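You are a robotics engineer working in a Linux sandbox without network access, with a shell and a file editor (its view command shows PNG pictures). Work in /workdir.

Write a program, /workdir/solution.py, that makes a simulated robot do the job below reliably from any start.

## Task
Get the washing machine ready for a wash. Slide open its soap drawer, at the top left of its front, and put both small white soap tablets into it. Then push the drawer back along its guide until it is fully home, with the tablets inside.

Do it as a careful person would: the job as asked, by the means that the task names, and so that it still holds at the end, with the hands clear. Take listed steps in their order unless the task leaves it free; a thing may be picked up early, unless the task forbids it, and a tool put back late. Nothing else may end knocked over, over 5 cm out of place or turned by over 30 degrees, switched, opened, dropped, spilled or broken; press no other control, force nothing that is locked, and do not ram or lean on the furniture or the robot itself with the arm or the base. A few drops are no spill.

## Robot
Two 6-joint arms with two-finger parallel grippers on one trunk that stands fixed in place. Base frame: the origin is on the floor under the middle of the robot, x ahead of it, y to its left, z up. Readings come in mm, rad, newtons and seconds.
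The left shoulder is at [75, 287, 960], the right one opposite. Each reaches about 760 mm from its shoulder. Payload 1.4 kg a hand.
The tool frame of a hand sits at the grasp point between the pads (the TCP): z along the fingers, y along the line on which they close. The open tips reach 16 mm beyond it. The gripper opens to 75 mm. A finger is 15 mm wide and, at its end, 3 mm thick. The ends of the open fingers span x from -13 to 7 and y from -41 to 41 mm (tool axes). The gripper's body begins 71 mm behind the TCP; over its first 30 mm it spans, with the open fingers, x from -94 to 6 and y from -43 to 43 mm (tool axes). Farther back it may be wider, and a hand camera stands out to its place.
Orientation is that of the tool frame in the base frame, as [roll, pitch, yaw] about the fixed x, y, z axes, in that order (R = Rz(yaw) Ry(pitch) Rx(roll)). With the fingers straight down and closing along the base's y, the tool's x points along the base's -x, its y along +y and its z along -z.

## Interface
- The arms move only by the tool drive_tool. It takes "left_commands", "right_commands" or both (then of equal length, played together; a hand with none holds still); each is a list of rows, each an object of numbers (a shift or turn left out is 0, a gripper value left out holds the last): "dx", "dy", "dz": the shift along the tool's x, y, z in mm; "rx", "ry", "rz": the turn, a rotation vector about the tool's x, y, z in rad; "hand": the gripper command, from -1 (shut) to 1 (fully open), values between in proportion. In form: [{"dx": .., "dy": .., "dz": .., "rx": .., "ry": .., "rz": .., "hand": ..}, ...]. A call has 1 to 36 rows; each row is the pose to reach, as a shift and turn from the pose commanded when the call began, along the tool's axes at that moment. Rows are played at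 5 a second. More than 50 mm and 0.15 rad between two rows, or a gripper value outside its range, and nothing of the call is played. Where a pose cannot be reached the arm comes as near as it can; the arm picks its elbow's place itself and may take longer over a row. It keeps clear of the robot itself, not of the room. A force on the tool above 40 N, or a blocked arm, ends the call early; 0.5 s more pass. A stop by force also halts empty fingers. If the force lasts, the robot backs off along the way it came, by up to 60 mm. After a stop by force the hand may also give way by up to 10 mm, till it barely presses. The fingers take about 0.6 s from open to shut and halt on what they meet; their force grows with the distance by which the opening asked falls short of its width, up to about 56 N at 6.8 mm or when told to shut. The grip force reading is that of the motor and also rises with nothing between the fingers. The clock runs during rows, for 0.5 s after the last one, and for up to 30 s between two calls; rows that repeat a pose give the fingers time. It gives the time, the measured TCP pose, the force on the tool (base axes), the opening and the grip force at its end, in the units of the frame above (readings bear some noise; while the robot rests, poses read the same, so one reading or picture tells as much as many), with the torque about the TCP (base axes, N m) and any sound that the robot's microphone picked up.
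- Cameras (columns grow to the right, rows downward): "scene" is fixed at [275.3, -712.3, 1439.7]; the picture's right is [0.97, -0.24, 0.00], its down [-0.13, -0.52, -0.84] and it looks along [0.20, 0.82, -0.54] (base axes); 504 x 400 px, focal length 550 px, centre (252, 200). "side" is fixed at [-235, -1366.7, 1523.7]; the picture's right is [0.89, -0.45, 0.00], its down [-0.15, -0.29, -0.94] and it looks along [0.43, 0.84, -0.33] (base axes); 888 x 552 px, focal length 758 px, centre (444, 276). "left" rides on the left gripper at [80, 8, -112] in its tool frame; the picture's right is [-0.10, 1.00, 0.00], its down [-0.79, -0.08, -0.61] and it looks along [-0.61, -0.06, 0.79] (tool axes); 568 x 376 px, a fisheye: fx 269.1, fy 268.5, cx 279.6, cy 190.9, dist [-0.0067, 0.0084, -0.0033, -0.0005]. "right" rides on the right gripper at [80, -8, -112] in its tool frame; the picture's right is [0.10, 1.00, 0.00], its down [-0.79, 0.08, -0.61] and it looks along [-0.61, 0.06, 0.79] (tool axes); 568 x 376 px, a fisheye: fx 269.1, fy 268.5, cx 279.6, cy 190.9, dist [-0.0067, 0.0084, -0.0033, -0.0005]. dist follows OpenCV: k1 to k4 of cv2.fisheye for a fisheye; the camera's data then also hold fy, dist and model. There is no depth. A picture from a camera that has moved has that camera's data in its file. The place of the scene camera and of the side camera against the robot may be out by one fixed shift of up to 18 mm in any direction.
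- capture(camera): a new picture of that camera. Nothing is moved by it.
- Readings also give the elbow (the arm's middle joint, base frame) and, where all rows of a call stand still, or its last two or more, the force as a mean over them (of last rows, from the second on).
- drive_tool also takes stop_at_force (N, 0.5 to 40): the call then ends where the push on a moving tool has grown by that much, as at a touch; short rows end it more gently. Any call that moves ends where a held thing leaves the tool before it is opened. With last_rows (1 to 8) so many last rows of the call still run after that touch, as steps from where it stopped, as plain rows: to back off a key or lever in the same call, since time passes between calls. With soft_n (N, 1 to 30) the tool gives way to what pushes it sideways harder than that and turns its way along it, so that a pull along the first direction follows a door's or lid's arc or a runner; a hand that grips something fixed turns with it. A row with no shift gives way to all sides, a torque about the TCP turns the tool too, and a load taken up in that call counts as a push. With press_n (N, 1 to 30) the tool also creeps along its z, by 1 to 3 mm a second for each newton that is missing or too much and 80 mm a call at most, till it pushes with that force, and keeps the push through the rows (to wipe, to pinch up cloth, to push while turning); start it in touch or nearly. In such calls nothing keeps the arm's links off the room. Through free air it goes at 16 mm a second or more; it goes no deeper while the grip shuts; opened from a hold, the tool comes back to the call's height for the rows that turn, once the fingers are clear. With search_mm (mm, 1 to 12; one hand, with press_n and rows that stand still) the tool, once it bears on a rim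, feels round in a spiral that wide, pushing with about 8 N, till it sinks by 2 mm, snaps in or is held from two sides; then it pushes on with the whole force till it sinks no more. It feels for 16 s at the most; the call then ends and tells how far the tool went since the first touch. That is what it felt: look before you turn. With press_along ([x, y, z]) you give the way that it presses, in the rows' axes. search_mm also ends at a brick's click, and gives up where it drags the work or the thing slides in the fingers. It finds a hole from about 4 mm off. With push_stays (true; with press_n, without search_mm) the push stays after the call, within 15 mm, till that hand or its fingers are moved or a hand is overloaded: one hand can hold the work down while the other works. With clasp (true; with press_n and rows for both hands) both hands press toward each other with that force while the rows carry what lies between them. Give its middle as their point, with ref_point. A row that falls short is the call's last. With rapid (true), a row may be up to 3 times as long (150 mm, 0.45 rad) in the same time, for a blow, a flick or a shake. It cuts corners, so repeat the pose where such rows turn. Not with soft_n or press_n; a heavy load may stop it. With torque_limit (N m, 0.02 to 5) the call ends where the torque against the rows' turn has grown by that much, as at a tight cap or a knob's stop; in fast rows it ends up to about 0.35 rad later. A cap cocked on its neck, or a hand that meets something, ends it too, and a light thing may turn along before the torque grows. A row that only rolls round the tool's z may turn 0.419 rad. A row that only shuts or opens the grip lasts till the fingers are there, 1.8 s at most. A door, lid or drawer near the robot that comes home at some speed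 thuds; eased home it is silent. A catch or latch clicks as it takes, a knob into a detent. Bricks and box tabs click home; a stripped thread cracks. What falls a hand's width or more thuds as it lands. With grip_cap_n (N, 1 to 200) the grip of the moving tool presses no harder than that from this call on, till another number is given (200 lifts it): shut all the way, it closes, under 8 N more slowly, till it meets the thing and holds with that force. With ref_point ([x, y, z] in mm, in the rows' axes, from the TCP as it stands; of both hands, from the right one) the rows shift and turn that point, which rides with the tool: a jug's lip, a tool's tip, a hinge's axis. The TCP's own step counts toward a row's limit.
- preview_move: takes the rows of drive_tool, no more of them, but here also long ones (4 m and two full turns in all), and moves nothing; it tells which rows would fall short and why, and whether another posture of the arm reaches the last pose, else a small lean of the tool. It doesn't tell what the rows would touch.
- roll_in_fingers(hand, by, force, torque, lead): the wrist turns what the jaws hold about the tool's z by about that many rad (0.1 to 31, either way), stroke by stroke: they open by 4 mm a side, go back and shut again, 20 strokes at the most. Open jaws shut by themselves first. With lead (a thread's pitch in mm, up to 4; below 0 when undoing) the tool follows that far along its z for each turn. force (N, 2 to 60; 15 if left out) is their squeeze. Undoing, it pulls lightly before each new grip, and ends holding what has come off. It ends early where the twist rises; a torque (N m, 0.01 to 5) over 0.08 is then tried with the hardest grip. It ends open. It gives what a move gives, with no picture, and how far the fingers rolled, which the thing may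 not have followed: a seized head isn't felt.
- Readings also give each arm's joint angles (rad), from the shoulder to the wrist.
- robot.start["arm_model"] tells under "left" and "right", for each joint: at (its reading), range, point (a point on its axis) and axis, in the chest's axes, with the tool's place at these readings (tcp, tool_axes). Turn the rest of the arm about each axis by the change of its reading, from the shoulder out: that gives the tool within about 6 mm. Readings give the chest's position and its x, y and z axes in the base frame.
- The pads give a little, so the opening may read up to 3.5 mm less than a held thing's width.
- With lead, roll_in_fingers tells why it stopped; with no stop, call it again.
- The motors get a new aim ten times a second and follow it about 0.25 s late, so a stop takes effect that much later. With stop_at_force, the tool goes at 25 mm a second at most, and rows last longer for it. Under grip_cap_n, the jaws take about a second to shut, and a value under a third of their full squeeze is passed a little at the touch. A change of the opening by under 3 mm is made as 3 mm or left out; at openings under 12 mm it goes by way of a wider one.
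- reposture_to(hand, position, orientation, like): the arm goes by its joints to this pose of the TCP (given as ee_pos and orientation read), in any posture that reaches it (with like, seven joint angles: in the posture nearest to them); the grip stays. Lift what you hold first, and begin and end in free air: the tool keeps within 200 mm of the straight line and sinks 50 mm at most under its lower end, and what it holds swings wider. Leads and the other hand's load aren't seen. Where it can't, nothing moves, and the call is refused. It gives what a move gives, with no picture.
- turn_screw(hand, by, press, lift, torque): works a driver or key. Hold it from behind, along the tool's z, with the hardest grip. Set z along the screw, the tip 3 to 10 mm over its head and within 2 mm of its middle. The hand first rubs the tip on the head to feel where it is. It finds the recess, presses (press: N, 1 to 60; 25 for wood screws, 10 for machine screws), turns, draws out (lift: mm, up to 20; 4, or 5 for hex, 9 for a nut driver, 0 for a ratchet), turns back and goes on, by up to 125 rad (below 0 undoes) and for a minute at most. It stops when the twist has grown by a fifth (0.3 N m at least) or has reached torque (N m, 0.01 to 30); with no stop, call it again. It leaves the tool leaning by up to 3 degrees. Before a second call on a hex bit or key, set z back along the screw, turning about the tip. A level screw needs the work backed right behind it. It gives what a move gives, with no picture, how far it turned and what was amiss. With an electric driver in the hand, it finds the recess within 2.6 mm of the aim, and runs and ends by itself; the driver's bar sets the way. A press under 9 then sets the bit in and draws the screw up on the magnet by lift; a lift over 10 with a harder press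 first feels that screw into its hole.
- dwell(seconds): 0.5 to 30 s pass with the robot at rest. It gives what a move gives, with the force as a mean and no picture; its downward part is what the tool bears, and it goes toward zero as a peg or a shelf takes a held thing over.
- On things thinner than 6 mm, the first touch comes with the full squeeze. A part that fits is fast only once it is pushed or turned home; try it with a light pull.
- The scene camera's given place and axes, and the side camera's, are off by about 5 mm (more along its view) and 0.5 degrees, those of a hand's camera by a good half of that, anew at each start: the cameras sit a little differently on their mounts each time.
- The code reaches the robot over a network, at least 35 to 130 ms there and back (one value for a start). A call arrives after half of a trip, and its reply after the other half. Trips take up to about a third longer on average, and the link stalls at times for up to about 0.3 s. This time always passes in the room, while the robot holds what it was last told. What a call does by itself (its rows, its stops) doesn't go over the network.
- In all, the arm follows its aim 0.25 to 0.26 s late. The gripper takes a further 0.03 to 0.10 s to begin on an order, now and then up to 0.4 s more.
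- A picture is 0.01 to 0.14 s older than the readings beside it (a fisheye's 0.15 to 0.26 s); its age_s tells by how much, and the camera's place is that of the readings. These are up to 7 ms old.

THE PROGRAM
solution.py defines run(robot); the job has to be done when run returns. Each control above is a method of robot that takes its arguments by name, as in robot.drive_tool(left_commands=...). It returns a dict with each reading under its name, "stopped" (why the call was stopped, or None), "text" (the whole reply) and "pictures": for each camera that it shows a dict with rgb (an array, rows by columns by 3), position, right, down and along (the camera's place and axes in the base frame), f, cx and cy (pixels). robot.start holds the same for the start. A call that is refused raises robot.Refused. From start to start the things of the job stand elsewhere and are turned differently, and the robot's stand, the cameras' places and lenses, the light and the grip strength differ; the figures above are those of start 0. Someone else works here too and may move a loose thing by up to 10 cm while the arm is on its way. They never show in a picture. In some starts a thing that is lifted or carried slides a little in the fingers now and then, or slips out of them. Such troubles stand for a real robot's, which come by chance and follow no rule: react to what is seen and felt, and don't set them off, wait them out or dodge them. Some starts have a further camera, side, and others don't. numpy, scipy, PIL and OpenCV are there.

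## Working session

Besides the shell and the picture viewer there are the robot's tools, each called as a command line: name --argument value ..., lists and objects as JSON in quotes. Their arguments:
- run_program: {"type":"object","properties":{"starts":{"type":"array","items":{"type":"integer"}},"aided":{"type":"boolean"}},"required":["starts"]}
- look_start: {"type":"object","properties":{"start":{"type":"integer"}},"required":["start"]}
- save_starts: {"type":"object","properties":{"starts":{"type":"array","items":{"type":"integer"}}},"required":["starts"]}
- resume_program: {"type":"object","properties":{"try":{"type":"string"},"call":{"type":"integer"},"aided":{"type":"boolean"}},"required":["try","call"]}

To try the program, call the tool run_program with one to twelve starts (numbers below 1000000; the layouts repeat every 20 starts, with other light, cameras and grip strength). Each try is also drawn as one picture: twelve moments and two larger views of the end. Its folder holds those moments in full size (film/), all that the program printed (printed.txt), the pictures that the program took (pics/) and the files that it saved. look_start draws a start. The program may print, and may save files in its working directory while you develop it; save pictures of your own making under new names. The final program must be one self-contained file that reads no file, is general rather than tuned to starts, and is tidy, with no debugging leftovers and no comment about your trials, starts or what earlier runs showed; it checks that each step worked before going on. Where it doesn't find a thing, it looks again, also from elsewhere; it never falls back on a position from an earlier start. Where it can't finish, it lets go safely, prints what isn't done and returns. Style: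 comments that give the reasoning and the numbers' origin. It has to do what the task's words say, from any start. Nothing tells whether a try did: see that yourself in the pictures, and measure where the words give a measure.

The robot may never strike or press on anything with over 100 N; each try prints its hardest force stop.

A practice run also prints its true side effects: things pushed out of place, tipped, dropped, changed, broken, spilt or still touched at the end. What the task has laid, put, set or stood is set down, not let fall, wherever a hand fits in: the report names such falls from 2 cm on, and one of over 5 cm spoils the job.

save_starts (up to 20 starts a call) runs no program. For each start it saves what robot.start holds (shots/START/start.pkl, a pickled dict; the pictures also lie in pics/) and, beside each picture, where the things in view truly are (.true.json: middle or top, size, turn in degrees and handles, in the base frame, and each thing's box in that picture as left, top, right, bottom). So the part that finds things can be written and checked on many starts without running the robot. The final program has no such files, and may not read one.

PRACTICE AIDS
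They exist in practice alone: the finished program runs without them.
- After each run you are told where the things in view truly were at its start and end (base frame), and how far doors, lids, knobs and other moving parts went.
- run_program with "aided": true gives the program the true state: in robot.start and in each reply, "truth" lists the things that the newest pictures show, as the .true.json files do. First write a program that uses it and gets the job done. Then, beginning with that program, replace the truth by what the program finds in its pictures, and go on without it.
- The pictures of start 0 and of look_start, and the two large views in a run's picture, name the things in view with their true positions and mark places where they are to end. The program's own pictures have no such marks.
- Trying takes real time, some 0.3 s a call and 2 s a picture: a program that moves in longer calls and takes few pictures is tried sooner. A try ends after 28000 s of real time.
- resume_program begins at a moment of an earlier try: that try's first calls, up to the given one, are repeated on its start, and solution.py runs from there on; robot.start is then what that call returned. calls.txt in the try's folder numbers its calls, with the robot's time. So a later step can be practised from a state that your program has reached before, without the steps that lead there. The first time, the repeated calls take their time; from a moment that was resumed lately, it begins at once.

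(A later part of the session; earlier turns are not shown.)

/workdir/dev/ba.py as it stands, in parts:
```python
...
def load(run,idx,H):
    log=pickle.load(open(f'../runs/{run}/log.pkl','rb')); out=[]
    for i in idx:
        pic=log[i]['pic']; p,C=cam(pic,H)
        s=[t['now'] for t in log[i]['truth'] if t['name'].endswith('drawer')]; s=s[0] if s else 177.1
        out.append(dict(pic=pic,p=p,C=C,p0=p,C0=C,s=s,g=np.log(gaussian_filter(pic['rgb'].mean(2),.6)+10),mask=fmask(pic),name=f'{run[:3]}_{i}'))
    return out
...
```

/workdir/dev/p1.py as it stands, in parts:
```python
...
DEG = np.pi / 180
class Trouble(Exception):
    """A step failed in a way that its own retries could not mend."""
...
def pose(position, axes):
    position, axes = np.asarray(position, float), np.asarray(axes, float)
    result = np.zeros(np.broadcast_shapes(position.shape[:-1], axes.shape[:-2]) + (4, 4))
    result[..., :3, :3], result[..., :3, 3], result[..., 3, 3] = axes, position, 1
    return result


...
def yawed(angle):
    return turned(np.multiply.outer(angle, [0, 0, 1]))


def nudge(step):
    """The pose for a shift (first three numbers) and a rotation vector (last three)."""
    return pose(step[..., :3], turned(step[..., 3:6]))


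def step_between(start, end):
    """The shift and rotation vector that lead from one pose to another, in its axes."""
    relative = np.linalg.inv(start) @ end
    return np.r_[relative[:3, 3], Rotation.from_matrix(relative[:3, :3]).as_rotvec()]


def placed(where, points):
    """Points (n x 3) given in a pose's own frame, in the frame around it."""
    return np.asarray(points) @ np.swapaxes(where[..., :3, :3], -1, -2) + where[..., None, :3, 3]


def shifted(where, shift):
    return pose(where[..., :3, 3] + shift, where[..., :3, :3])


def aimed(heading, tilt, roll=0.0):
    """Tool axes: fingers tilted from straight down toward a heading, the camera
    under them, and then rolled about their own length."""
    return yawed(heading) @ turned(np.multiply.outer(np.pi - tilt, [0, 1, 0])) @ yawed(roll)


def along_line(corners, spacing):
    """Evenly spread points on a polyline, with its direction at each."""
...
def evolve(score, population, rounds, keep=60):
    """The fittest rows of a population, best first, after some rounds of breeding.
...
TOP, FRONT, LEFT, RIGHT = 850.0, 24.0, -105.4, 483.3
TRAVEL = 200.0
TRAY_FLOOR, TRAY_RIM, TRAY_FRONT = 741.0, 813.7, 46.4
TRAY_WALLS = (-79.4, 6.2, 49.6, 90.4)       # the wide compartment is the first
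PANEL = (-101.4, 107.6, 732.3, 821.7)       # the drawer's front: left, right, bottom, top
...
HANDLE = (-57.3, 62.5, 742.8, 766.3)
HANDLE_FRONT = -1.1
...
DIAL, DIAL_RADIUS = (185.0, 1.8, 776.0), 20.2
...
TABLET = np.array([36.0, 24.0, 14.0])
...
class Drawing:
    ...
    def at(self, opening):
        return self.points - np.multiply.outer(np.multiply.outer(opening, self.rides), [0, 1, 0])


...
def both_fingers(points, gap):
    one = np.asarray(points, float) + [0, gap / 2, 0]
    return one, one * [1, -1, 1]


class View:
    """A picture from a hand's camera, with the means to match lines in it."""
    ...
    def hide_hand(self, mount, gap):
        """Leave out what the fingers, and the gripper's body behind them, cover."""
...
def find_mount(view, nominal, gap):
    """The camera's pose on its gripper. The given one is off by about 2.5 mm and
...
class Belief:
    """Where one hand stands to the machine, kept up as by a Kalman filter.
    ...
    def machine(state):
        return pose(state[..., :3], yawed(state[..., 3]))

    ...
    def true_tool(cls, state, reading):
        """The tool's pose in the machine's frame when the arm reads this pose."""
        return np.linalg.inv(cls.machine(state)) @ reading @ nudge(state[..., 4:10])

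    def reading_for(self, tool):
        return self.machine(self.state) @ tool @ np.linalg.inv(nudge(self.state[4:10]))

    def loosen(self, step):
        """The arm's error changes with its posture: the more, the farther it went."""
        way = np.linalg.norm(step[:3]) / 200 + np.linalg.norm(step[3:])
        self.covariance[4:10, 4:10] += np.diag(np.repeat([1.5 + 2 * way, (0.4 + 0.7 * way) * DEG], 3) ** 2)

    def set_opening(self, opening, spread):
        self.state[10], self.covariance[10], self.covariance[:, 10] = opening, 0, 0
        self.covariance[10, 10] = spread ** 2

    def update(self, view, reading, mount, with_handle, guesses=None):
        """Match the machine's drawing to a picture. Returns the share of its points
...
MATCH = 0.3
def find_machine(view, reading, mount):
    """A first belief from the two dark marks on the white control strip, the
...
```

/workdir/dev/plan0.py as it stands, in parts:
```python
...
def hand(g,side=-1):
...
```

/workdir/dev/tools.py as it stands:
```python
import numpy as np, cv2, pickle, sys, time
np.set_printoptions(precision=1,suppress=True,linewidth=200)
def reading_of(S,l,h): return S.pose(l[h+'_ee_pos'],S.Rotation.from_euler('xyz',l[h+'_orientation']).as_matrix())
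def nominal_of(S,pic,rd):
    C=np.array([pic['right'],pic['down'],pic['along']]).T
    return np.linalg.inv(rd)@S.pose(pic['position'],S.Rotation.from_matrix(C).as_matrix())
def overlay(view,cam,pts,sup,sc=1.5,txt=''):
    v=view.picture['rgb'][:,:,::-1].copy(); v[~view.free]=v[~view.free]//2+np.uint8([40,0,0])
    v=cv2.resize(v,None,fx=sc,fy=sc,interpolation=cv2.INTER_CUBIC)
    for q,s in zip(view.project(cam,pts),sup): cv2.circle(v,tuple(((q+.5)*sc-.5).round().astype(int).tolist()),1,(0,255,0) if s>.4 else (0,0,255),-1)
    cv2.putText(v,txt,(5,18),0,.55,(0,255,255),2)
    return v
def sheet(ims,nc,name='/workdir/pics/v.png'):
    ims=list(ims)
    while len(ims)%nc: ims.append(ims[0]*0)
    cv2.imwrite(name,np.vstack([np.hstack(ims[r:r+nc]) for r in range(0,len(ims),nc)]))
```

View /workdir/pics/v.png

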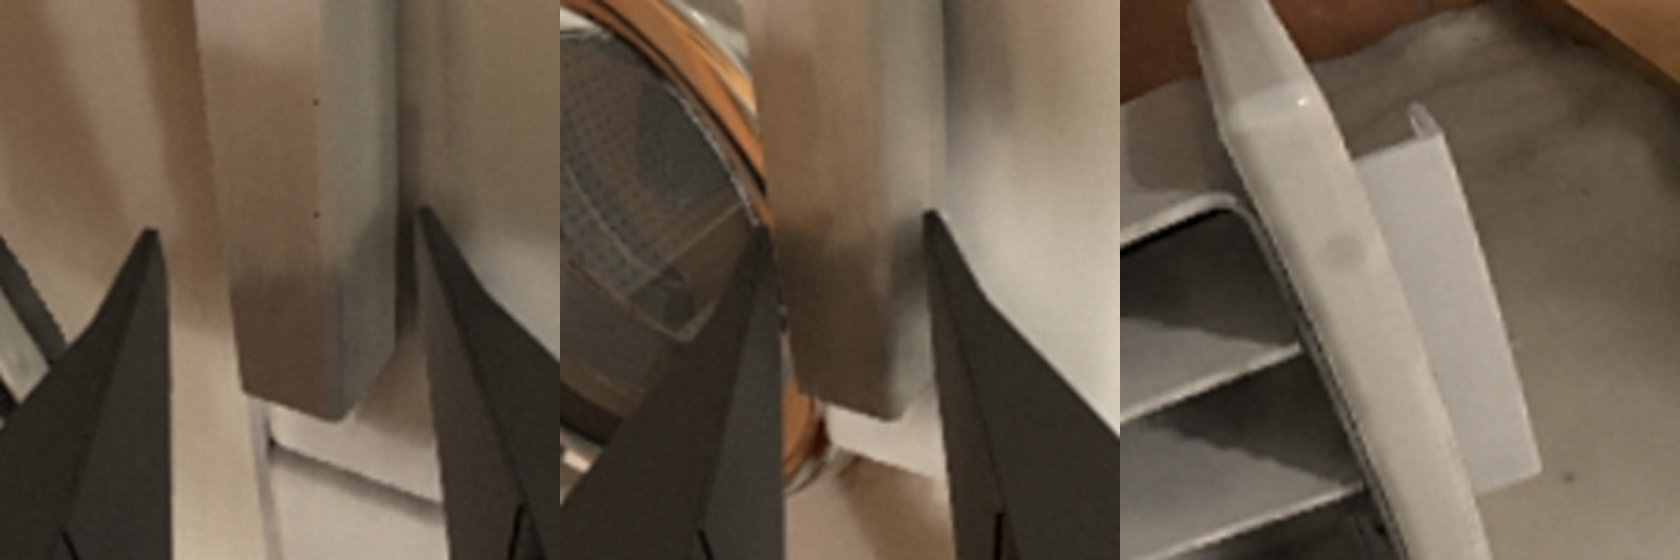

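```bash
cd /workdir/dev; cat > p3.py <<'E'


# ------------------------------------------------------------------ the arms
# Link lengths and joint ranges are those of robot.start["arm_model"].

SHOULDERS = {"left": np.array([60, 300, 960.0]), "right": np.array([60, -300, 960.0])}
UPPER_ARM, FOREARM, ELBOW_OFFSET = 264.0, np.hypot(245, 60), np.arctan2(60, 245)
STRETCH = 513.0                 # shoulder to wrist, 3 mm short of a straight arm
TIP = 16.0                      # the fingertips, beyond the TCP


def arm_slack(side, reading):
    """What is left of the arm's stretch (mm) and of its tightest joint range
    (hundredths of a rad) at a pose. Below zero the pose is out of reach."""
    x, z = reading[..., :3, 0], reading[..., :3, 2]
    wrist = reading[..., :3, 3] - 44 * x - 166.3 * z - SHOULDERS[side]
    outward = wrist * [1, 1, 0] / np.linalg.norm(wrist[..., :2], axis=-1, keepdims=True)
    across = np.cross([0, 0, 1], outward)
    pitch = np.arctan2(-z[..., 2], (z * outward).sum(-1))
    yaw = np.arcsin(np.clip((z * across).sum(-1), -1, 1))
    unrolled = -outward * np.sin(pitch)[..., None] - np.multiply.outer(np.cos(pitch), [0, 0, 1])
    roll = np.arccos(np.clip((x * unrolled).sum(-1), -1, 1))
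    out = (wrist * outward).sum(-1) - 20 - 74 * np.cos(pitch)
    up = wrist[..., 2] + 74 * np.sin(pitch)
    span = np.hypot(out, up)
    bend = np.arccos(np.clip((span ** 2 - UPPER_ARM ** 2 - FOREARM ** 2) / (2 * UPPER_ARM * FOREARM), -1, 1))
    shoulder = np.arctan2(out, up) - np.arctan2(FOREARM * np.sin(bend), UPPER_ARM + FOREARM * np.cos(bend))
    elbow = bend + ELBOW_OFFSET
    ranges = [3.05 - elbow, 1.52 - np.abs(pitch + np.pi / 2 - shoulder - elbow), 1.53 - np.abs(yaw), 2.06 - roll]
    return STRETCH - span, 100 * np.min(ranges, 0)


def hand_shape(gap):
    """Points on the edges of a gripper (tool axes): fingers, body and camera."""
    finger = [[(7, 3, 16), (7, 7, -11), (7, 23, -52), (7, 23, -66), (-96, 14, -64), (-96, 14, -51),
               (-75, 12, -47), (-55, 9, -37), (-30, 5, -9), (-8, 3, 16)],
              [(7, 0, -50), (7, 0, 16), (-8, 0, 16), (-30, 0, -9), (-55, 0, -37), (-96, 0, -51)]]
    lines = [side for line in finger for side in both_fingers(line, gap)]
    lines += [[(6, 43, z), (6, -43, z), (-94, -43, z), (-94, 43, z), (6, 43, z)] for z in (-66, -88)]
    lines += [[(-14, y, -120), (71, y, -120), (87, y, -104), (103, y, -120), (87, y, -136), (71, y, -120)]
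              for y in (-22, 22)]
    return np.vstack([along_line(line, 9)[0] for line in lines] + lines)


def tool_at(stance):
    """The tool's pose for a stance: the place (u, d, z) of the middle between the
    fingertips, and the heading, tilt and roll of aimed()."""
    stance = np.asarray(stance, float)
    axes = aimed(stance[..., 3], stance[..., 4], stance[..., 5])
    return pose(stance[..., :3] - TIP * axes[..., 2], axes)


class Hand:
    """One arm with its gripper and camera."""

    def __init__(self, robot, side):
        self.robot, self.side, self.reply = robot, side, robot.start
        # Rows count from the commanded pose, which no reading tells; so it is kept here.
        self.command = self.looked_from = self.reading()
        self.belief = None
        picture = robot.start["pictures"][side]
        axes = Rotation.from_matrix(np.transpose([picture[name] for name in ("right", "down", "along")]))
        self.nominal = np.linalg.inv(self.reading()) @ pose(picture["position"], axes.as_matrix())
        self.mount, self.mount_match = find_mount(View(picture), self.nominal, self.gap())

    def reading(self):
        angles = self.reply[self.side + "_orientation"]
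        return pose(self.reply[self.side + "_ee_pos"], Rotation.from_euler("xyz", angles).as_matrix())

    def gap(self):
        return self.reply[self.side + "_finger_gap"]

    def force(self):
        return np.array(self.reply[self.side + "_ft_force"])

    def tool(self):
        return Belief.true_tool(self.belief.state, self.reading())

    def slack(self, tools):
        return np.minimum(*arm_slack(self.side, self.belief.reading_for(tools)))

    def play(self, poses, gap=None, pace=25.0, rest=1, **options):
        """Go through poses (as read) at pace mm a row. False if the call was stopped."""
        track, last = [], self.command
        for goal in poses:
            # A pose beyond reach would be cut short unnoticed, and the command lost track of.
            stretch = min(arm_slack(self.side, goal)[0], 0)
            inward = (SHOULDERS[self.side] - goal[:3, 3]) * [1, 1, 0]
            goal = shifted(goal, -1.1 * stretch * inward / np.linalg.norm(inward))
            step = step_between(last, goal)
            count = int(max(np.linalg.norm(step[:3]) / pace, np.linalg.norm(step[3:]) / (0.004 * pace))) + 1
            track += [last @ nudge(step * (k + 1) / count) for k in range(count)]
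            last = goal
        track += [last] * rest
        for first in range(0, len(track), 36):
            part = track[first:first + 36]
            rows = [dict(zip(("dx", "dy", "dz", "rx", "ry", "rz"), step_between(self.command, goal).tolist()))
                    for goal in part]
            if gap is not None:
                rows[0]["hand"] = float(np.clip(gap / 37.5 - 1, -1, 1))
            self.reply = self.robot.drive_tool(**{self.side + "_commands": rows}, **options)
            self.command = part[-1]
            if self.reply["stopped"]:
                self.command = self.reading()
                return False
        return True

    def grip(self, gap, **options):
        """Set the fingers; they may start 0.5 s late and take a second."""
        self.play([], gap, rest=7, **options)

    def go(self, tools, **options):
        return self.play(self.belief.reading_for(np.reshape(tools, (-1, 4, 4))), **options)

    def steer(self, tool, tolerance, tries=8):
        """Bring the measured pose to a goal. Friction leaves the arm up to 15 mm
        from its command, so the command is moved by what is missing, but no more
        than 22 mm past the goal: that presses with about 20 N at the most.
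        Returns what is still missing, in the machine's axes."""
        goal = self.belief.reading_for(tool)
        for _ in range(tries):
            error = step_between(self.reading(), goal)
            if np.linalg.norm(error[:3]) < tolerance and np.linalg.norm(error[3:]) < tolerance * DEG:
                break
            lead = step_between(goal, self.command @ nudge(error))
            lead[:3] *= min(1, 22 / np.linalg.norm(lead[:3]))
            lead[3:] *= min(1, 4 * DEG / np.linalg.norm(lead[3:]))
            if not self.play([goal @ nudge(lead)], pace=6):
                break
        return tool[:3, 3] - self.tool()[:3, 3]

    def glide(self, tools):
        """Follow close-set poses, making up for the arm's lag at each."""
        for tool in tools:
            self.steer(tool, 1.0, tries=1)
            if self.reply["stopped"]:
                return False
        return True

    def photograph(self):
        view = View(self.robot.capture(camera=self.side)["pictures"][self.side])
        # The fingers show badly against a dark floor; then a later picture has to do.
        if self.mount_match < 0.7 and self.gap() > 40:
            self.mount, self.mount_match = max((self.mount, self.mount_match),
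                                               find_mount(view, self.nominal, self.gap()), key=lambda m: m[1])
        view.hide_hand(self.mount, self.gap())
        return view

    def look(self):
        """Take a picture and bring the belief up to date. Returns the view, with
        the camera's pose in the machine's frame and how well the drawing matched."""
        view = self.photograph()
        self.belief.loosen(step_between(self.looked_from, self.reading()))
        self.looked_from = self.reading()
        view.match = self.belief.update(view, self.reading(), self.mount, self.side == "left")
        view.camera = self.tool() @ self.mount
        return view


# ------------------------------------------------------------------ planning

def tablet_corners(tablet):
    """The eight corners of a tablet given as (u, d, z of its underside, yaw)."""
    unit = np.array([(x, y, z) for z in (0, 1) for x, y in ((-.5, -.5), (.5, -.5), (.5, .5), (-.5, .5))])
    return placed(pose(tablet[:3], yawed(tablet[3])), unit * TABLET)


class Ground:
    """A height map of all that the right hand has to stay above."""

    CORNER, CELLS = np.array([-300, -600]), (1000, 900)     # one cell a millimetre

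    def __init__(self, opening, tablets, berth):
        front = TRAY_FRONT - opening
        blocks = [(TRAY_WALLS[0], TRAY_WALLS[1], front, FRONT, TRAY_FLOOR),
                  (LEFT, TRAY_WALLS[0] + 2, front, FRONT, TRAY_RIM),
                  (TRAY_WALLS[1] - 2, TRAY_WALLS[3] + 3, front, FRONT, TRAY_RIM),
                  (LEFT, PANEL[1] + 2, HANDLE_FRONT - opening, front + 2, PANEL[3] + 4),
                  (DIAL[0] - 28, DIAL[0] + 28, 0, FRONT, DIAL[2] + 28),
                  (LEFT - 3, RIGHT + 5, FRONT, 400, TOP),
                  (-150, 170, -600, -30 - opening, 880),      # the left hand, on the handle
                  (-300, LEFT - 25, -600, 400, 1500)]         # a wall may stand beside the machine
        self.heights = np.zeros(self.CELLS, np.float32)
        for u0, u1, d0, d1, height in blocks:
            self.cover([(u0, d0), (u1, d0), (u1, d1), (u0, d1)], height)
        for tablet in tablets:
            self.cover(tablet_corners(tablet)[:4, :2], tablet[2] + TABLET[2])
        self.heights = cv2.dilate(self.heights, cv2.getStructuringElement(cv2.MORPH_ELLIPSE, (2 * berth + 1,) * 2))

    def cover(self, outline, height):
        block = cv2.fillConvexPoly(np.zeros_like(self.heights), np.int32(np.round(outline - self.CORNER)), float(height))
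        np.maximum(self.heights, block, out=self.heights)

    def rise(self, tools, points):
        """How far each tool has to rise for its points to be clear (below 0: may sink).
        A turned hand errs most far from its tips, so there more room is kept."""
        world = placed(tools, points)
        cells = np.clip(np.round(world[..., :2] - self.CORNER), 0, np.array(self.CELLS[::-1]) - 1).astype(int)
        room = np.clip(0.06 * (np.linalg.norm(points - [0, 0, TIP], axis=1) - 30), 0, 6)
        return (self.heights[cells[..., 1], cells[..., 0]] + room - world[..., 2]).max(-1)


def route(hand, stances, ground, points, spacing, room=0.0):
    """Poses along straight lines between stances, each tilted further till the arm
    reaches it and raised till it clears the ground by room."""
    stances, weights = np.array(stances, float), np.array([1, 1, 1, 120, 120, 120])
    track = [stances[:1]] if len(stances) == 1 else []
    for a, b in zip(stances[:-1], stances[1:]):
        track.append(np.linspace(a, b, int(np.linalg.norm((b - a) * weights) / spacing) + 2)[1:])
    track = np.vstack(track)
    for _ in range(50):
        tools = tool_at(track)
        short, low = (hand.slack(tools) < 2) & (track[:, 4] < 75 * DEG), ground.rise(tools, points) + room > 0.5
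        if not (short | low).any():
            break
        track[:, 4] += short * 0.5 * DEG
        track[:, 2] += low * 1.5
    return tool_at(track)


def best_stance(cost, low, high):
    """The cheapest numbers within bounds, and their cost."""
    def score(numbers):
        return -cost(np.clip(numbers, low, high))

    start = np.random.default_rng(0).uniform(low, high, (4000, len(low)))
    best = np.clip(evolve(score, start, 14, keep=40)[:1], low, high)
    return best[0], cost(best)[0]


HANDLE_OPENING = 50.0       # the handle is 24 mm high: 13 mm to spare on either side


def plan_handle(hand):
    """A stance that pinches the shut drawer's handle from above and below.

    Flat fingers get the deepest hold on its lip, but at the end of the pull the
    wrist's range calls for some slant; turning the hand a little eases that."""
    shape = hand_shape(HANDLE_OPENING)

    def stances(numbers):
        u, heading, tilt = numbers.T
        stance = np.c_[u, 0 * u, 0 * u + np.mean(HANDLE[2:]) - 1, heading, tilt, 0 * u + 90 * DEG]
        stance[:, 1] = FRONT - 2.5 - placed(tool_at(stance), shape)[..., 1].max(1)
        return stance

    def cost(numbers):
        stance = stances(numbers)
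        tools = tool_at(stance)
        slack = np.min([hand.slack(shifted(tools, [0, -out, 0])) for out in (0, TRAVEL / 2, TRAVEL)], 0)
        overhang = LEFT - 10 - placed(tools, shape)[..., 0].min(1)
        return (np.abs(78 - stance[:, 4] / DEG) + 0.012 * (90 - stance[:, 3] / DEG) ** 2 + 0.02 * np.abs(stance[:, 0] - 15)
                + 5 * np.maximum(7 - slack, 0) + 5 * np.maximum(overhang, 0))

    numbers, _ = best_stance(cost, [-20, 60 * DEG, 55 * DEG], [45, 110 * DEG, 80 * DEG])
    return stances(numbers[None])[0]


def plan_grasp(hand, tablet, others, opening):
    """A stance and an opening of the fingers that take a tablet, and their cost.

    Far out the arm reaches only with slanted fingers, so the fingers' squareness to
    the tablet, their being level, and room for the camera have to be traded off."""
    ground = Ground(opening, others, 3)
    plans = []
    for width, yaw in ((TABLET[1], tablet[3] + np.pi / 2), (TABLET[0], tablet[3])):
        across, along = yawed(yaw)[:, 0], yawed(yaw)[:, 1]
        for spare in (24, 14):
            shape = hand_shape(width + spare)
            tips = np.vstack(both_fingers([(7, 0, TIP), (-8, 0, TIP)], width))

            def stances(numbers):
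                axes = aimed(*numbers.T[:3])
                # The pads bear about 7 mm up from their tips; those end 1 mm above the top.
                place = tablet[:3] + np.outer(numbers[:, 3], along) + 7 * axes[..., 2]
                place[:, 2] = tablet[2] + 1 - ((tips - [0, 0, TIP]) @ axes[:, 2].T).min(0)
                return np.c_[place, numbers[:, :3]]

            def cost(numbers):
                tools = tool_at(stances(numbers))
                closing = tools[:, :3, 1]
                askew = np.arctan2(np.abs(closing @ along), np.abs(closing @ across)) / DEG
                slope = np.abs(closing[:, 2])
                # The lower of two open fingers may rest on the top: the arm gives way.
                blocked = ground.rise(tools, shape) - slope * spare / 2
                return ((askew / 9) ** 2 + (slope / 0.13) ** 2 + ((numbers[:, 1] / DEG - 30) / 20) ** 2
                        + (numbers[:, 3] / 4) ** 2 + (numbers[:, 2] / (60 * DEG)) ** 2
                        + 3 * np.maximum(4 - hand.slack(tools), 0) + 3 * np.maximum(blocked, 0))

            numbers, value = best_stance(cost, [80 * DEG, 10 * DEG, -60 * DEG, -9], [210 * DEG, 70 * DEG, 60 * DEG, 9])
            # Across its width a tablet is held best, and wide fingers forgive more.
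            plans.append((value + (width > TABLET[1]) + 3 * (spare < 24), stances(numbers[None])[0], width, width + spare))
    return min(plans, key=lambda plan: plan[0])


def plan_release(hand, load, held, ground, opening):
    """The stance that brings a held tablet lowest in the wide compartment. load are
    the points of hand and tablet, held is the tablet's pose in the tool."""
    front = TRAY_FRONT - opening

    def stances(numbers):
        stance = np.c_[numbers[:, :2], np.full(len(numbers), TRAY_FLOOR), numbers[:, 2:]]
        stance[:, 2] += ground.rise(tool_at(stance), load) + 2
        return stance

    def cost(numbers):
        tools = tool_at(stances(numbers))
        tablet = tools @ held
        off_middle = np.abs(tablet[:, 0, 3] - np.mean(TRAY_WALLS[:2]))
        # Level and toward the drawer's front, where it leaves room for the next one.
        return (tablet[:, 2, 3] - TRAY_FLOOR + 30 * (1 - tablet[:, 2, 2]) + 0.1 * off_middle
                + 0.03 * (tablet[:, 1, 3] - front) + 3 * np.abs(numbers[:, 4])
                + 5 * np.maximum(3 - hand.slack(tools), 0))

    numbers, _ = best_stance(cost, [TRAY_WALLS[0] + 15, front + 25, 130 * DEG, 10 * DEG, -35 * DEG],
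                             [TRAY_WALLS[1] - 15, FRONT - 35, 205 * DEG, 60 * DEG, 35 * DEG])
    return stances(numbers[None])[0]
E
cat > t6.py <<'E'
from tools import *
import types
S=types.ModuleType('S'); exec(open('p1.py').read()+open('p3.py').read(),S.__dict__)
import json
D=S.DEG
class Hd(S.Hand):
    def __init__(s,side,H): s.side=side; s.belief=S.Belief([*H,0,-135*D]+[0]*7,S.Belief.FRESH)
def truth(i):
    import glob
    T={}
    for f in glob.glob(f'../shots/{i}/pics/*.true.json'):
        for t in json.load(open(f))['things']: T[(t['name'],tuple(t['centre']))]=t
    H=[t['handles'][0] for t in T.values() if t['name'].endswith('drawer')][0]
    M=np.linalg.inv(S.pose([H[0],H[1],0],S.yawed(-135*D)))
    return H[:2],[np.r_[S.placed(M,[t['centre']])[0]-[0,0,7],(t['yaw']+135)*D] for t in T.values() if 'tablet' in t['name']]
sc=np.array([1,1,1,1/D,1/D,1/D])
for i in map(int,sys.argv[1:]):
    H,tabs=truth(i); L=Hd('left',H); R=Hd('right',H); t0=time.time()
    print(i,H,'handle',S.plan_handle(L)*sc)
    for k,t in enumerate(tabs):
        c,st,w,g=S.plan_grasp(R,t,[o for j,o in enumerate(tabs) if j!=k],198); T=S.tool_at(st)
        cl=T[:3,1]; ask=(np.degrees(np.arctan2(cl[1],cl[0])-t[3])+45)%90-45
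        held=np.linalg.inv(T)@S.pose(t[:3]+[0,0,7],S.yawed(t[3])); load=np.vstack([S.hand_shape(w+12),S.placed(np.linalg.inv(T),S.tablet_corners(t))])
        G=S.Ground(198,[],5); r=S.plan_release(R,load,held,G,198); tb=S.tool_at(r)@held
        print('  tab',t[:2],'cost %.1f'%c,st[3:]/D,w,g,'askew %.0f slope %.0f slack %.0f'%(ask,np.degrees(np.arcsin(cl[2])),R.slack(T)),'| rel',r*sc,'fall %.0f lean %.0f'%(tb[2,3]-748,np.degrees(np.arccos(tb[2,2]))),'%.1fs'%(time.time()-t0))
E
python3 t6.py 2 10 3 4 6 8 11 17 7 1 9 0 5 12
```

```text
2 [701.0, -79.0] handle [ 15.   15.7 753.5  90.   78.   90. ]
  tab [15.6 63.6] cost 1.3 [145.3  53.2   0.2] 24.0 48.0 askew 0 slope 0 slack 4 | rel [-45.3 -94.3 782.9 172.7  47.2  -4.9] fall 36 lean 7 0.7s
  tab [117.4  63.6] cost 1.1 [163.6  34.5  -0.4] 36.0 60.0 askew -0 slope -0 slack 4 | rel [-40.2 -83.1 785.1 165.5  46.3  -9.6] fall 38 lean 13 1.3s
10 [701.0, -79.0] handle [ 15.   15.7 753.5  90.   78.   90. ]
  tab [14.8 46. ] cost 2.2 [159.2  51.4  -0.5] 36.0 60.0 askew -1 slope -0 slack 4 | rel [-45.9 -91.  783.4 173.7  47.7  -4.4] fall 36 lean 5 0.6s
  tab [99.  65.1] cost 1.4 [177.1  41.4  -1.4] 36.0 60.0 askew -1 slope -1 slack 4 | rel [-41.3 -81.8 785.4 165.4  46.6  -9.3] fall 38 lean 8 1.1s
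3 [666.0, -44.0] handle [  9.7  13.7 753.5  80.1  76.1  90. ]
  tab [ 0.  77.8] cost 3.5 [170.   53.6  -7.9] 36.0 60.0 askew -5 slope -6 slack 4 | rel [-46.6 -96.4 780.4 179.   45.5  -1.8] fall 32 lean 9 0.6s
  tab [46.  68.6] cost 1.7 [123.1  44.9   3.8] 36.0 60.0 askew 0 slope 3 slack 4 | rel [-43.4 -89.  780.2 172.6  43.4  -5.9] fall 33 lean 7 1.1s
4 [666.0, -44.0] handle [  9.7  13.7 753.5  80.1  76.1  90. ]
  tab [-14.8  82.7] cost 3.9 [153.7  55.8  -9.2] 36.0 60.0 askew -1 slope -8 slack 4 | rel [-43.5 -87.2 780.1 174.   43.7  -5.1] fall 31 lean 12 0.6s
  tab [50.2 77.1] cost 1.6 [122.1  45.3   1.4] 36.0 60.0 askew 1 slope 1 slack 4 | rel [-43.3 -89.3 780.  173.5  43.6  -5.2] fall 33 lean 5 1.1s
6 [666.0, -44.0] handle [  9.7  13.7 753.5  80.1  76.1  90. ]
  tab [ 6.4 99.7] cost 1.7 [132.1  55.7   1.2] 24.0 48.0 askew 1 slope 1 slack 4 | rel [-42.7 -95.7 779.  173.2  42.7  -6.2] fall 32 lean 14 0.6s
  tab [74.2 85.6] cost 1.2 [137.4  38.    0.3] 36.0 60.0 askew 0 slope 0 slack 4 | rel [-43.2 -89.9 780.  174.   43.6  -5.1] fall 33 lean 7 1.1s
8 [666.0, -44.0] handle [  9.7  13.7 753.5  80.1  76.1  90. ]
  tab [ 7.1 80.6] cost 2.4 [118.2  59.1   2.7] 24.0 48.0 askew 4 slope 2 slack 4 | rel [-46.4 -98.3 778.9 179.3  44.2  -0.8] fall 32 lean 15 0.7s
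  tab [159.8  79.2] cost 1.0 [140.  30.  -0.] 36.0 60.0 askew 0 slope -0 slack 43 | rel [-44.4 -90.1 780.6 174.6  44.4  -5. ] fall 34 lean 15 1.3s
11 [666.0, -44.0] handle [  9.7  13.7 753.5  80.1  76.1  90. ]
  tab [-12.   95.5] cost 8.0 [117.6  66.4   9.3] 36.0 60.0 askew 14 slope 8 slack 4 | rel [ -44.7 -102.1  781.5  186.    45.4    4.7] fall 33 lean 21 0.7s
  tab [60.8 83.4] cost 1.2 [151.9  39.9  -0.1] 36.0 60.0 askew -0 slope -0 slack 4 | rel [-46.  -91.7 779.7 177.6  44.2  -3. ] fall 33 lean 5 1.3s
17 [666.0, -44.0] handle [  9.7  13.7 753.5  80.1  76.1  90. ]
  tab [-2.1 58.7] cost 1.5 [129.7  54.1   1.5] 24.0 48.0 askew 2 slope 1 slack 4 | rel [-42.8 -90.7 779.3 172.6  43.1  -6.1] fall 32 lean 12 0.7s
  tab [108.2  75.7] cost 0.0 [173.7  32.4  -0.3] 24.0 48.0 askew -0 slope -0 slack 4 | rel [-45.9 -97.3 778.9 179.4  44.4  -0.1] fall 32 lean 12 1.2s
7 [666.0, -114.0] handle [-10.2  15.5 753.5  89.1  77.9  90. ]
  tab [-11.3  93.3] cost 4.5 [108.3  63.9   3.4] 36.0 60.0 askew 6 slope 3 slack 4 | rel [-40.8 -96.6 771.8 179.2  35.1  -0. ] fall 26 lean 29 0.6s
  tab [100.4  93.3] cost 0.1 [173.9  36.   -0.9] 24.0 48.0 askew -0 slope -1 slack 4 | rel [ -40.  -101.9  771.3  178.5   34.7   -0. ] fall 25 lean 1 1.2s
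1 [631.0, -79.0] handle [  0.3  12.2 753.5  84.4  72.1  90. ]
  tab [-18.4  60.8] cost 1.5 [157.7  43.5  -0.2] 36.0 60.0 askew -0 slope -0 slack 4 | rel [-40.9 -81.5 765.4 171.4  31.3  -6.1] fall 20 lean 13 0.6s
  tab [91.9 66.5] cost 0.0 [189.  30.   0.] 24.0 48.0 askew 0 slope 0 slack 11 | rel [-43.8 -97.8 765.1 178.6  31.6  -0.1] fall 20 lean 2 1.1s
9 [631.0, -79.0] handle [  0.3  12.2 753.5  84.4  72.1  90. ]
  tab [ 7.1 69.3] cost 1.4 [124.7  42.3   1.1] 36.0 60.0 askew 1 slope 1 slack 4 | rel [-42.2 -96.1 764.4 178.7  31.3  -0.4] fall 18 lean 11 0.6s
  tab [153.4  58.7] cost 0.0 [159.  30.   0.] 24.0 48.0 askew -0 slope 0 slack 84 | rel [-43.8 -97.8 765.1 178.6  31.6  -0.1] fall 20 lean 2 1.2s
0 [595.0, -44.0] handle [ 12.3   9.8 753.5  78.5  67.9  90. ]
  tab [ 2.1 62.9] cost 0.6 [199.2  43.8  -2.7] 24.0 48.0 askew -2 slope -2 slack 4 | rel [ -41.7 -100.1  756.9  177.9   27.9   -2.8] fall 11 lean 16 0.6s
  tab [119.5  68.6] cost 0.0 [156.  30.   0.] 24.0 48.0 askew -0 slope 0 slack 82 | rel [-41.6 -97.3 760.7 179.7  29.8  -0.1] fall 15 lean 0 1.1s
5 [595.0, -115.0] handle [ 15.   11.1 753.5  94.4  69.5  90. ]
  tab [24.7 48.8] cost 0.1 [205.2  35.6  -2.2] 24.0 48.0 askew -1 slope -1 slack 4 | rel [-42.  -93.7 750.9 176.6  25.2  -2.3] fall 5 lean 10 0.6s
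  tab [122.3  67.2] cost 0.0 [205.  30.   0.] 24.0 48.0 askew 0 slope 0 slack 45 | rel [ -41.1 -100.7  748.8  180.2   24.6    0. ] fall 4 lean 5 1.2s
12 [560.0, -79.0] handle [ -9.1   9.  753.5  88.6  63.9  90. ]
  tab [-12.7  84.9] cost 0.1 [108.   37.1   1.5] 24.0 48.0 askew 1 slope 1 slack 4 | rel [ -40.7 -103.2  751.1  183.8   25.3    2.2] fall 6 lean 12 0.6s
  tab [55.9 87. ] cost 0.0 [95. 30. -0.] 24.0 48.0 askew 0 slope -0 slack 26 | rel [-41.1 -97.1 749.  179.5  24.1   0. ] fall 4 lean 6 1.2s
```

```bash
cd /workdir/dev; python3 - <<'E'
s=open('p3.py').read()
s=s.replace("return (np.abs(78 - stance[:, 4] / DEG) + 0.012 * (90 - stance[:, 3] / DEG) ** 2 + 0.02 * np.abs(stance[:, 0] - 15)","return (((78 - stance[:, 4] / DEG) / 4) ** 2 + ((90 - stance[:, 3] / DEG) / 10) ** 2 + 0.02 * np.abs(stance[:, 0] - 15)")
open('p3.py','w').write(s)
E
cat > p2.py <<'E'


def find_tablets(view, level, area):
    return []
E
cat > p4.py <<'E'


# ------------------------------------------------------------------- the job

def stance_of(u, d, z, heading, tilt, roll=0):
    return np.array([u, d, z, heading * DEG, tilt * DEG, roll * DEG])


OPEN = 75.0
GRIP_FORCE = 18.0       # ample for a tablet of some 15 g, and too little to crack it

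# Where the left hand looks for the machine (base frame: x, y, z, heading, tilt):
# near its own start, and a hand's width above the machine's top.
SEARCH_POSES = [(370, 70, 960, -40, 45), (350, 40, 970, -62, 42), (330, 110, 980, -30, 50), (400, 20, 970, -48, 35)]
# Where the right hand looks at the front of the top, and into the wide compartment.
TOP_VIEWS = [stance_of(110, -30, 960, 130, 35), stance_of(60, -10, 950, 150, 42), stance_of(200, 20, 960, 120, 30)]
TRAY_VIEWS = [stance_of(-20, -60, 930, 165, 50, 90), stance_of(-20, -30, 920, 150, 45, 80)]
TOP_AREA = (LEFT + 10, 300, FRONT + 8, 230)


class Job:
    def __init__(self, robot):
        self.left, self.right = Hand(robot, "left"), Hand(robot, "right")
        self.handle = None          # the left hand's stance on the shut drawer's handle
        self.pinch = None           # where it took hold (as read), and the opening then
        self.taken_from = None      # the grasp of a tablet that the right hand holds
        self.inside = []
        self.to_do = ["open the drawer", "put both tablets in", "push the drawer home"]

    # The drawer.

    def locate_machine(self):
        hand = self.left
        for x, y, z, heading, tilt in SEARCH_POSES:
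            hand.play([pose((x, y, z), aimed(heading * DEG, tilt * DEG))], OPEN)
            hand.belief = find_machine(hand.photograph(), hand.reading(), hand.mount)
            if hand.belief:
                hand.looked_from = hand.reading()
                return
        raise Trouble("the washing machine was not found")

    def before_handle(self, distance):
        """The pinching pose for the drawer as it stands, drawn back along the fingers."""
        tool = shifted(tool_at(self.handle), [0, -self.left.belief.state[10], 0])
        return shifted(tool, -distance * tool[:3, 2])

    def look_at_handle(self):
        for distance in (70, 95, 50):
            self.left.go(self.before_handle(distance), gap=HANDLE_OPENING)
            if self.left.look().match > MATCH:
                return
        raise Trouble("the drawer's handle could not be made out")

    def take_handle(self):
        hand = self.left
        for _ in range(3):
            self.look_at_handle()
            hand.steer(self.before_handle(32), 3)
            hand.look()
            hand.glide([self.before_handle(distance) for distance in (20, 10)])
            hand.steer(self.before_handle(0), 2, tries=5)
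            hand.grip(0)
            if self.holds_handle():
                self.pinch = hand.reading()[:3, 3], hand.belief.state[10]
                return
            hand.grip(HANDLE_OPENING)
        raise Trouble("the fingers got no hold of the handle")

    def holds_handle(self):
        # 24 mm high, and wider to slanted fingers.
        return 18 < self.left.gap() < 36

    def outward(self):
        return -Belief.machine(self.left.belief.state)[:3, 1]

    def opening(self):
        place, opening = self.pinch
        return opening + (self.left.reading()[:3, 3] - place) @ self.outward()

    def slide(self, distance, pace):
        """Move the held handle along its guide; returns how far it followed."""
        hand, before = self.left, self.opening()
        hand.play([shifted(hand.command, distance * self.outward())], pace=pace)
        return abs(self.opening() - before)

    def strain(self):
        """How far the command leads the hand along the guide; a mm is about a newton."""
        return (self.left.command[:3, 3] - self.left.reading()[:3, 3]) @ self.outward()

    def release_handle(self):
        hand = self.left
        if self.pinch is not None:
            hand.belief.set_opening(max(self.opening(), 0), 4)
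            self.pinch = None
            self.slide_free = hand.play([shifted(hand.command, -self.strain() * self.outward())], pace=8)
            hand.grip(HANDLE_OPENING)
            hand.play([shifted(hand.command, -40 * hand.command[:3, 2])], pace=8)

    def open_drawer(self):
        hand = self.left
        self.handle = plan_handle(hand)
        hand.go(shifted(self.before_handle(150), [0, 0, 60]), gap=HANDLE_OPENING)
        hand.look()
        self.handle = plan_handle(hand)
        for _ in range(3):
            self.take_handle()
            for _ in range(10):
                missing = TRAVEL - 2 - self.opening()
                # A drawer takes 25 N at the most; one that holds out beyond that is at its stop.
                if missing < 2 or self.strain() > 38 or not self.holds_handle():
                    break
                if self.slide(missing, 12) < 1 and missing < 10:
                    break
            if self.holds_handle() and self.opening() > TRAVEL - 15:
                self.slide(-0.7 * self.strain(), 8)
                return
            self.release_handle()
        raise Trouble("the drawer did not come out")

    def shut_drawer(self):
        hand = self.left
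        for _ in range(3):
            if self.pinch is None:
                self.take_handle()
            self.slide(12 - self.opening() - self.strain(), 10)
            # The rest in small steps, so that it comes home silently, till it has stood
            # firm for 12 N more; short of home it gets all that a catch may need.
            firm = 0
            for _ in range(25):
                firm = firm + 1 if self.slide(-4, 2) < 1.2 else 0
                if (firm >= 3 and self.opening() < 1) or self.strain() < -38 or not self.holds_handle():
                    break
            self.release_handle()
            self.look_at_handle()
            if hand.belief.state[10] < 2:
                hand.go(shifted(self.before_handle(150), [0, 0, 40]))
                return
        raise Trouble("the drawer is still %.0f mm out" % hand.belief.state[10])

    # The tablets.

    def ground(self, tablets=(), berth=12):
        return Ground(self.right.belief.state[10], tablets, berth)

    def look_from(self, stance):
        hand = self.right
        hand.go(route(hand, [stance], self.ground(), hand_shape(OPEN), 30, room=25), gap=OPEN)
        return hand.look()

    def survey(self, wanted):
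        """The tablets on the top, from as many viewpoints as it takes to see those wanted."""
        tablets = []
        for stance in TOP_VIEWS:
            view = self.look_from(stance)
            if view.match > MATCH:
                tablets += [new for new in find_tablets(view, TOP, TOP_AREA)
                            if all(np.linalg.norm(new[:2] - old[:2]) > 20 for old in tablets)]
            if len(tablets) >= wanted:
                break
        return tablets

    def pick(self, tablets):
        """Take the tablet that is easiest to get at. Returns its grasp, or None."""
        hand, opening = self.right, self.right.belief.state[10]
        plans = [plan_grasp(hand, tablet, [other for other in tablets if other is not tablet], opening)
                 for tablet in tablets]
        choice = int(np.argmin([plan[0] for plan in plans]))
        tablet, others = tablets[choice], tablets[:choice] + tablets[choice + 1:]
        _, stance, width, gap = plans[choice]

        def hover(back, up):
            toward = np.array([np.cos(stance[3]), np.sin(stance[3]), 0, 0, 0, 0])
            return stance - back * toward + [0, 0, up, 0, 0, 0]

        shape = hand_shape(gap)
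        for back, up in ((70, 85), (22, 42)):
            hand.go(route(hand, [hover(back, up)], self.ground(tablets, 5), shape, 30, room=10), gap=gap)
            seen = find_tablets(hand.look(), TOP, np.repeat(tablet[:2], 2) + [-25, 25, -25, 25])
            if not seen:
                return None
            tablet = seen[0]
            _, stance, width, gap = plan_grasp(hand, tablet, others, opening)
        path = route(hand, [hover(22, 42), hover(6, 22), hover(0, 8)], self.ground(others, 2), shape, 12)
        hand.steer(path[0], 3, tries=3)
        hand.glide(path[1:])
        hand.steer(tool_at(stance), 1.5, tries=6)
        hand.grip(0, grip_cap_n=GRIP_FORCE)
        self.taken_from = hand.tool()
        held = np.linalg.inv(hand.tool()) @ pose(tablet[:3] + [0, 0, TABLET[2] / 2], yawed(tablet[3]))
        load = np.vstack([hand_shape(width + 12), placed(np.linalg.inv(hand.tool()), tablet_corners(tablet))])
        lifted = hover(12, 32)
        if not self.holds_tablet():
            hand.grip(gap)
        hand.go(route(hand, [hover(0, 15), lifted], self.ground(others, 2), shape, 20), pace=8)
        if self.holds_tablet():
            return lifted, load, held, others
        self.taken_from = None
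        return None

    def holds_tablet(self):
        # From its thickness, less the pads' give, to its diagonal.
        return 10 < self.right.gap() < 44 and self.right.reply["right_grip_force"] > 5

    def deliver(self, lifted, load, held, others):
        """Set the held tablet down in the wide compartment. False if it slipped on the way."""
        hand, opening = self.right, self.right.belief.state[10]
        release = plan_release(hand, load, held, self.ground(self.inside, 5), opening)
        # Low over the top to the compartment's mouth: it is never over the floor.
        mouth = np.r_[release[0] + 10, FRONT + 10, lifted[2], (lifted[3:] + release[3:]) / 2]
        above = np.r_[release[:2], TOP + 15, release[3:]]
        if not hand.go(route(hand, [lifted, mouth, above], self.ground(others), load, 25, room=14), pace=20):
            return False
        hand.look()
        ground = self.ground(self.inside, 5)
        release = plan_release(hand, load, held, ground, hand.belief.state[10])
        above = np.r_[release[:2], TRAY_RIM + 30, release[3:]]
        path = route(hand, [above, release], ground, load, 14)
        hand.steer(path[0], 3, tries=4)
        hand.glide(path[1:])
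        hand.steer(path[-1], 2, tries=5)
        kept = self.holds_tablet()
        hand.grip(hand.gap() + 12)
        self.taken_from = None
        hand.glide(path[-2::-2])
        hand.go(route(hand, [above + [10, 0, 45, 0, 0, 0]], ground, load, 30, room=20), pace=15)
        return kept

    def count_inside(self, expected):
        opening = self.right.belief.state[10]
        area = (TRAY_WALLS[0] + 8, TRAY_WALLS[1] - 8, TRAY_FRONT - opening + 8, FRONT)
        for stance in TRAY_VIEWS:
            view = self.look_from(stance)
            self.inside = find_tablets(view, TRAY_FLOOR, area)
            if len(self.inside) >= expected:
                break

    def load_tablets(self):
        state = self.left.belief.state
        # The other arm has errors of its own: of the left one's belief only the machine's place carries over.
        self.right.belief = Belief(np.r_[state[:4], np.zeros(6), self.opening()],
                                   np.r_[8, 8, 4, 2 * DEG, Belief.FRESH[4:10], 5])
        delivered = 0
        for _ in range(10):
            tablets = self.survey(2 - delivered)
            if not tablets:
                break
            grasp = self.pick(tablets)
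            if grasp and self.deliver(*grasp):
                delivered += 1
                self.count_inside(delivered)
            if delivered == 2:
                return
        raise Trouble("only %d of the tablets got into the drawer" % delivered)

    def clear_right_hand(self):
        self.right.go(tool_at(stance_of(260, -130, 990, 130, 35)))

    def let_go(self):
        self.release_handle()

    def carry_out(self):
        self.locate_machine()
        self.open_drawer()
        self.to_do.pop(0)
        self.load_tablets()
        self.to_do.pop(0)
        self.clear_right_hand()
        self.shut_drawer()
        self.to_do.pop(0)


def run(robot):
    job = Job(robot)
    try:
        job.carry_out()
        print("Done: both tablets are in the drawer, and it is home.")
    except (Trouble, robot.Refused) as trouble:
        job.let_go()
        print("Stopped, because %s. Not done: %s." % (trouble, ", ".join(job.to_do)))
E
cat > harness.py <<'E'


# ======================= DEV HARNESS =======================
import pickle, copy, time, traceback, sys
np.set_printoptions(precision=1, suppress=True, linewidth=220)
LOG = []; TXT = []; TRUTH = {}; JOB = []
SC = np.array([1, 1, 1, 57.3, 1, 1, 1, 57.3, 57.3, 57.3, 1])
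def note(*a): TXT.append(' '.join(str(x) for x in a))
def caller():
    f = sys._getframe(2); n = []
    while f and len(n) < 4:
        if f.f_code.co_name not in ('go', 'play', 'wrap', '_play', '_look', 'carry_out', 'run', '_run'): n.append(f.f_code.co_name)
        f = f.f_back
    return '<'.join(n[:2])
def take(r):
    for t in r.get('truth') or []:
        if t['name'].endswith('drawer') and 'M' not in TRUTH:
            H = np.array(t['handles'][0]) - np.array(t['axis']) * t['now']; TRUTH['M'] = np.linalg.inv(pose([H[0], H[1], 0], yawed(-135 * DEG)))
    tabs = [np.r_[placed(TRUTH['M'], [t['centre']])[0] - [0, 0, 7], (t['yaw'] + 135) * DEG, t['tilt']] for t in r.get('truth') or [] if 'tablet' in t['name'] and 'M' in TRUTH]
    s = [t['now'] for t in r.get('truth') or [] if t['name'].endswith('drawer')]
    return tabs, s
class Proxy:
    def __init__(s, r): s.r = r; s.start = r.start; s.Refused = r.Refused; s.tabs, s.s = take(r.start); s.n = 0
    def drive_tool(s, **k): s.n += 1; return s.r.drive_tool(**k)
    def capture(s, **k): s.n += 1; r = s.r.capture(**k); s.tabs, s.s = take(r); s.keys = list(r); return r
_play0 = Hand.play
def _play(self, poses, gap=None, *a, **k):
    ok = _play0(self, poses, gap, *a, **k); r = self.reply
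    t = self.tool() if self.belief else self.reading(); e = self.reading()[:3, 3] - self.command[:3, 3]
    note(self.robot.n, '%.0fs' % r['t'], self.side[0], caller(), 'tip', t[:3, 3] + 16 * t[:3, 2], 'lag', e, 'F', self.force(), 'gap', self.gap(), r[self.side + '_grip_force'], 'slk %.0f %.0f' % arm_slack(self.side, self.command), ('STOP ' + str(r['stopped'])) if r['stopped'] else '', [l for l in r['text'].splitlines() if 'sound' in l.lower() or 'hear' in l.lower()] or '')
    return ok
Hand.play = _play
_photo0 = Hand.photograph
def _photo(self):
    v = _photo0(self); v.tabs = self.robot.tabs
    LOG.append(dict(side=self.side, tag=caller(), pic=v.picture, reading=self.reading(), gap=self.gap(), mount=self.mount, tabs=self.robot.tabs, s=self.robot.s, n=self.robot.n, finds=[],
                    prior=copy.deepcopy((self.belief.state, self.belief.covariance)) if self.belief else None, looked=self.looked_from, M=TRUTH.get('M')))
    return v
Hand.photograph = _photo
_look0 = Hand.look
def _look(self):
    before = self.tool(); v = _look0(self); d = step_between(before, self.tool())
    LOG[-1].update(state=self.belief.state.copy(), cov=self.belief.covariance.copy(), match=v.match, camera=v.camera, tag=caller())
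    note(self.robot.n, 'LOOK', len(LOG) - 1, self.side[0], caller(), 'match %.2f' % v.match, 'jump', self.tool()[:3, 3] - before[:3, 3], d[3:] / DEG, 'state', self.belief.state * SC, 'true s', self.robot.s)
    return v
Hand.look = _look
_find0 = find_tablets
def find_tablets(view, level, area, *a, **k):
    true = [t[:4] for t in view.tabs if abs(t[2] - level) < 25 and area[0] - 10 < t[0] < area[1] + 10 and area[2] - 10 < t[1] < area[3] + 10]
    got = true if USE_TRUTH else _find0(view, level, area, *a, **k)
    LOG[-1]['finds'].append((level, np.array(area), got))
    note('   tablets', [np.r_[t[:3], np.degrees(t[3]) % 180] for t in got], 'true', [np.r_[t[:3], np.degrees(t[3]) % 180, t[4]] for t in view.tabs])
    return got
for _n in ('plan_grasp', 'plan_release', 'plan_handle'):
    def _w(f, n):
        def wrap(*a, **k):
            r = f(*a, **k); st = r[1] if n == 'plan_grasp' else r
            note('   ', n, st * [1, 1, 1, 57.3, 57.3, 57.3], ('cost %.1f w %.0f gap %.0f' % (r[0], r[2], r[3])) if n == 'plan_grasp' else ''); return r
        return wrap
    globals()[_n] = _w(globals()[_n], _n)
_run = run
def run(robot):
    t0 = time.time(); p = Proxy(robot)
    try: _run(p)
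    except Exception: note(traceback.format_exc()); print(traceback.format_exc()[-600:])
    open('trace.txt', 'w').write('\n'.join(TXT).replace('array', '')); pickle.dump(LOG, open('log.pkl', 'wb'))
    print('calls', p.n, 'looks', len(LOG), 'real %.0fs' % (time.time() - t0), 'low matches', ['%d:%.2f' % (i, e['match']) for i, e in enumerate(LOG) if e.get('match', 1) < 0.45])
E
cat > build.sh <<'E'
#!/bin/bash
cd /workdir/dev
cat p1.py p2.py p3.py p4.py > ../solution.py
if [ "$1" != final ]; then echo "USE_TRUTH=${1:-False}" >> ../solution.py; cat harness.py >> ../solution.py; fi
python3 -c "import ast;ast.parse(open('/workdir/solution.py').read())"
E
chmod +x build.sh; ./build.sh True
```

```text
(no output)
```

run_program --starts '[6]' --aided true

```text
start 6: the program ran to its end; ended at 168 s after 106 calls; force stops 1, the hardest at 40 N; side effects: none; picture: runs/008_start6/film.png
truly, at the start (base frame, mm): washing machine soap drawer middle [737.0, -121.0, 770.0], slid to 0.0 (shut 0.0, open 200.0); dishwasher tablet middle [732.0, -119.0, 857.0], turned 175.0 degrees; dishwasher tablet middle [674.0, -157.0, 857.0], turned 92.0 degrees; washing machine power button middle [441.0, -299.0, 760.0], slid to -0.0 (shut 0.0, open 2.0); washing machine start button middle [367.0, -374.0, 760.0], slid to -0.0 (shut 0.0, open 2.0); washing machine program dial middle [545.0, -184.0, 776.0], turned to -0.0 degrees (shut 0.0, open 315.0); bread board middle [346.0, 460.0, 1165.0], turned -45.0 degrees
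truly, at the end (base frame, mm): washing machine soap drawer middle [737.0, -121.0, 770.0], slid to 0.0 (shut 0.0, open 200.0); dishwasher tablet middle [750.0, -92.0, 762.0], turned -140.0 degrees; dishwasher tablet middle [757.0, -91.0, 748.0], turned 140.0 degrees; washing machine program dial middle [545.0, -184.0, 776.0], turned to -0.0 degrees (shut 0.0, open 315.0); washing machine power button middle [441.0, -299.0, 760.0], slid to -0.0 (shut 0.0, open 2.0); washing machine start button middle [367.0, -374.0, 760.0], slid to -0.0 (shut 0.0, open 2.0); face cloth middle [723.0, -368.0, 853.0], its own corners [[501.0, -365.0, 853.0], [713.0, -581.0, 853.0], [934.0, -372.0, 853.0], [722.0, -156.0, 853.0]], 100% lying open
truly, parts that move: washing machine soap drawer slides from 0 (shut) to 200 (open) mm: 0 at the start, 0 to 193.4 on the way, 0 at the end; washing machine power button slides from 0 (shut) to 2 (open) mm: -0 at the start, -0 to -0 on the way, -0 at the end; washing machine start button slides from 0 (shut) to 2 (open) mm: -0 at the start, -0 to -0 on the way, -0 at the end; washing machine program dial turns from 0 (shut) to 315 (open) degrees: -0 at the start, -0 to -0 on the way, -0 at the end; washing machine door turns from 0 (shut) to 130 (open) degrees: 0 at the start, 0 to 0 on the way, 0 at the end
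Done: both tablets are in the drawer, and it is home.
calls 106 looks 15 real 594s low matches ['2:0.40', '3:0.35', '14:0.41']
```

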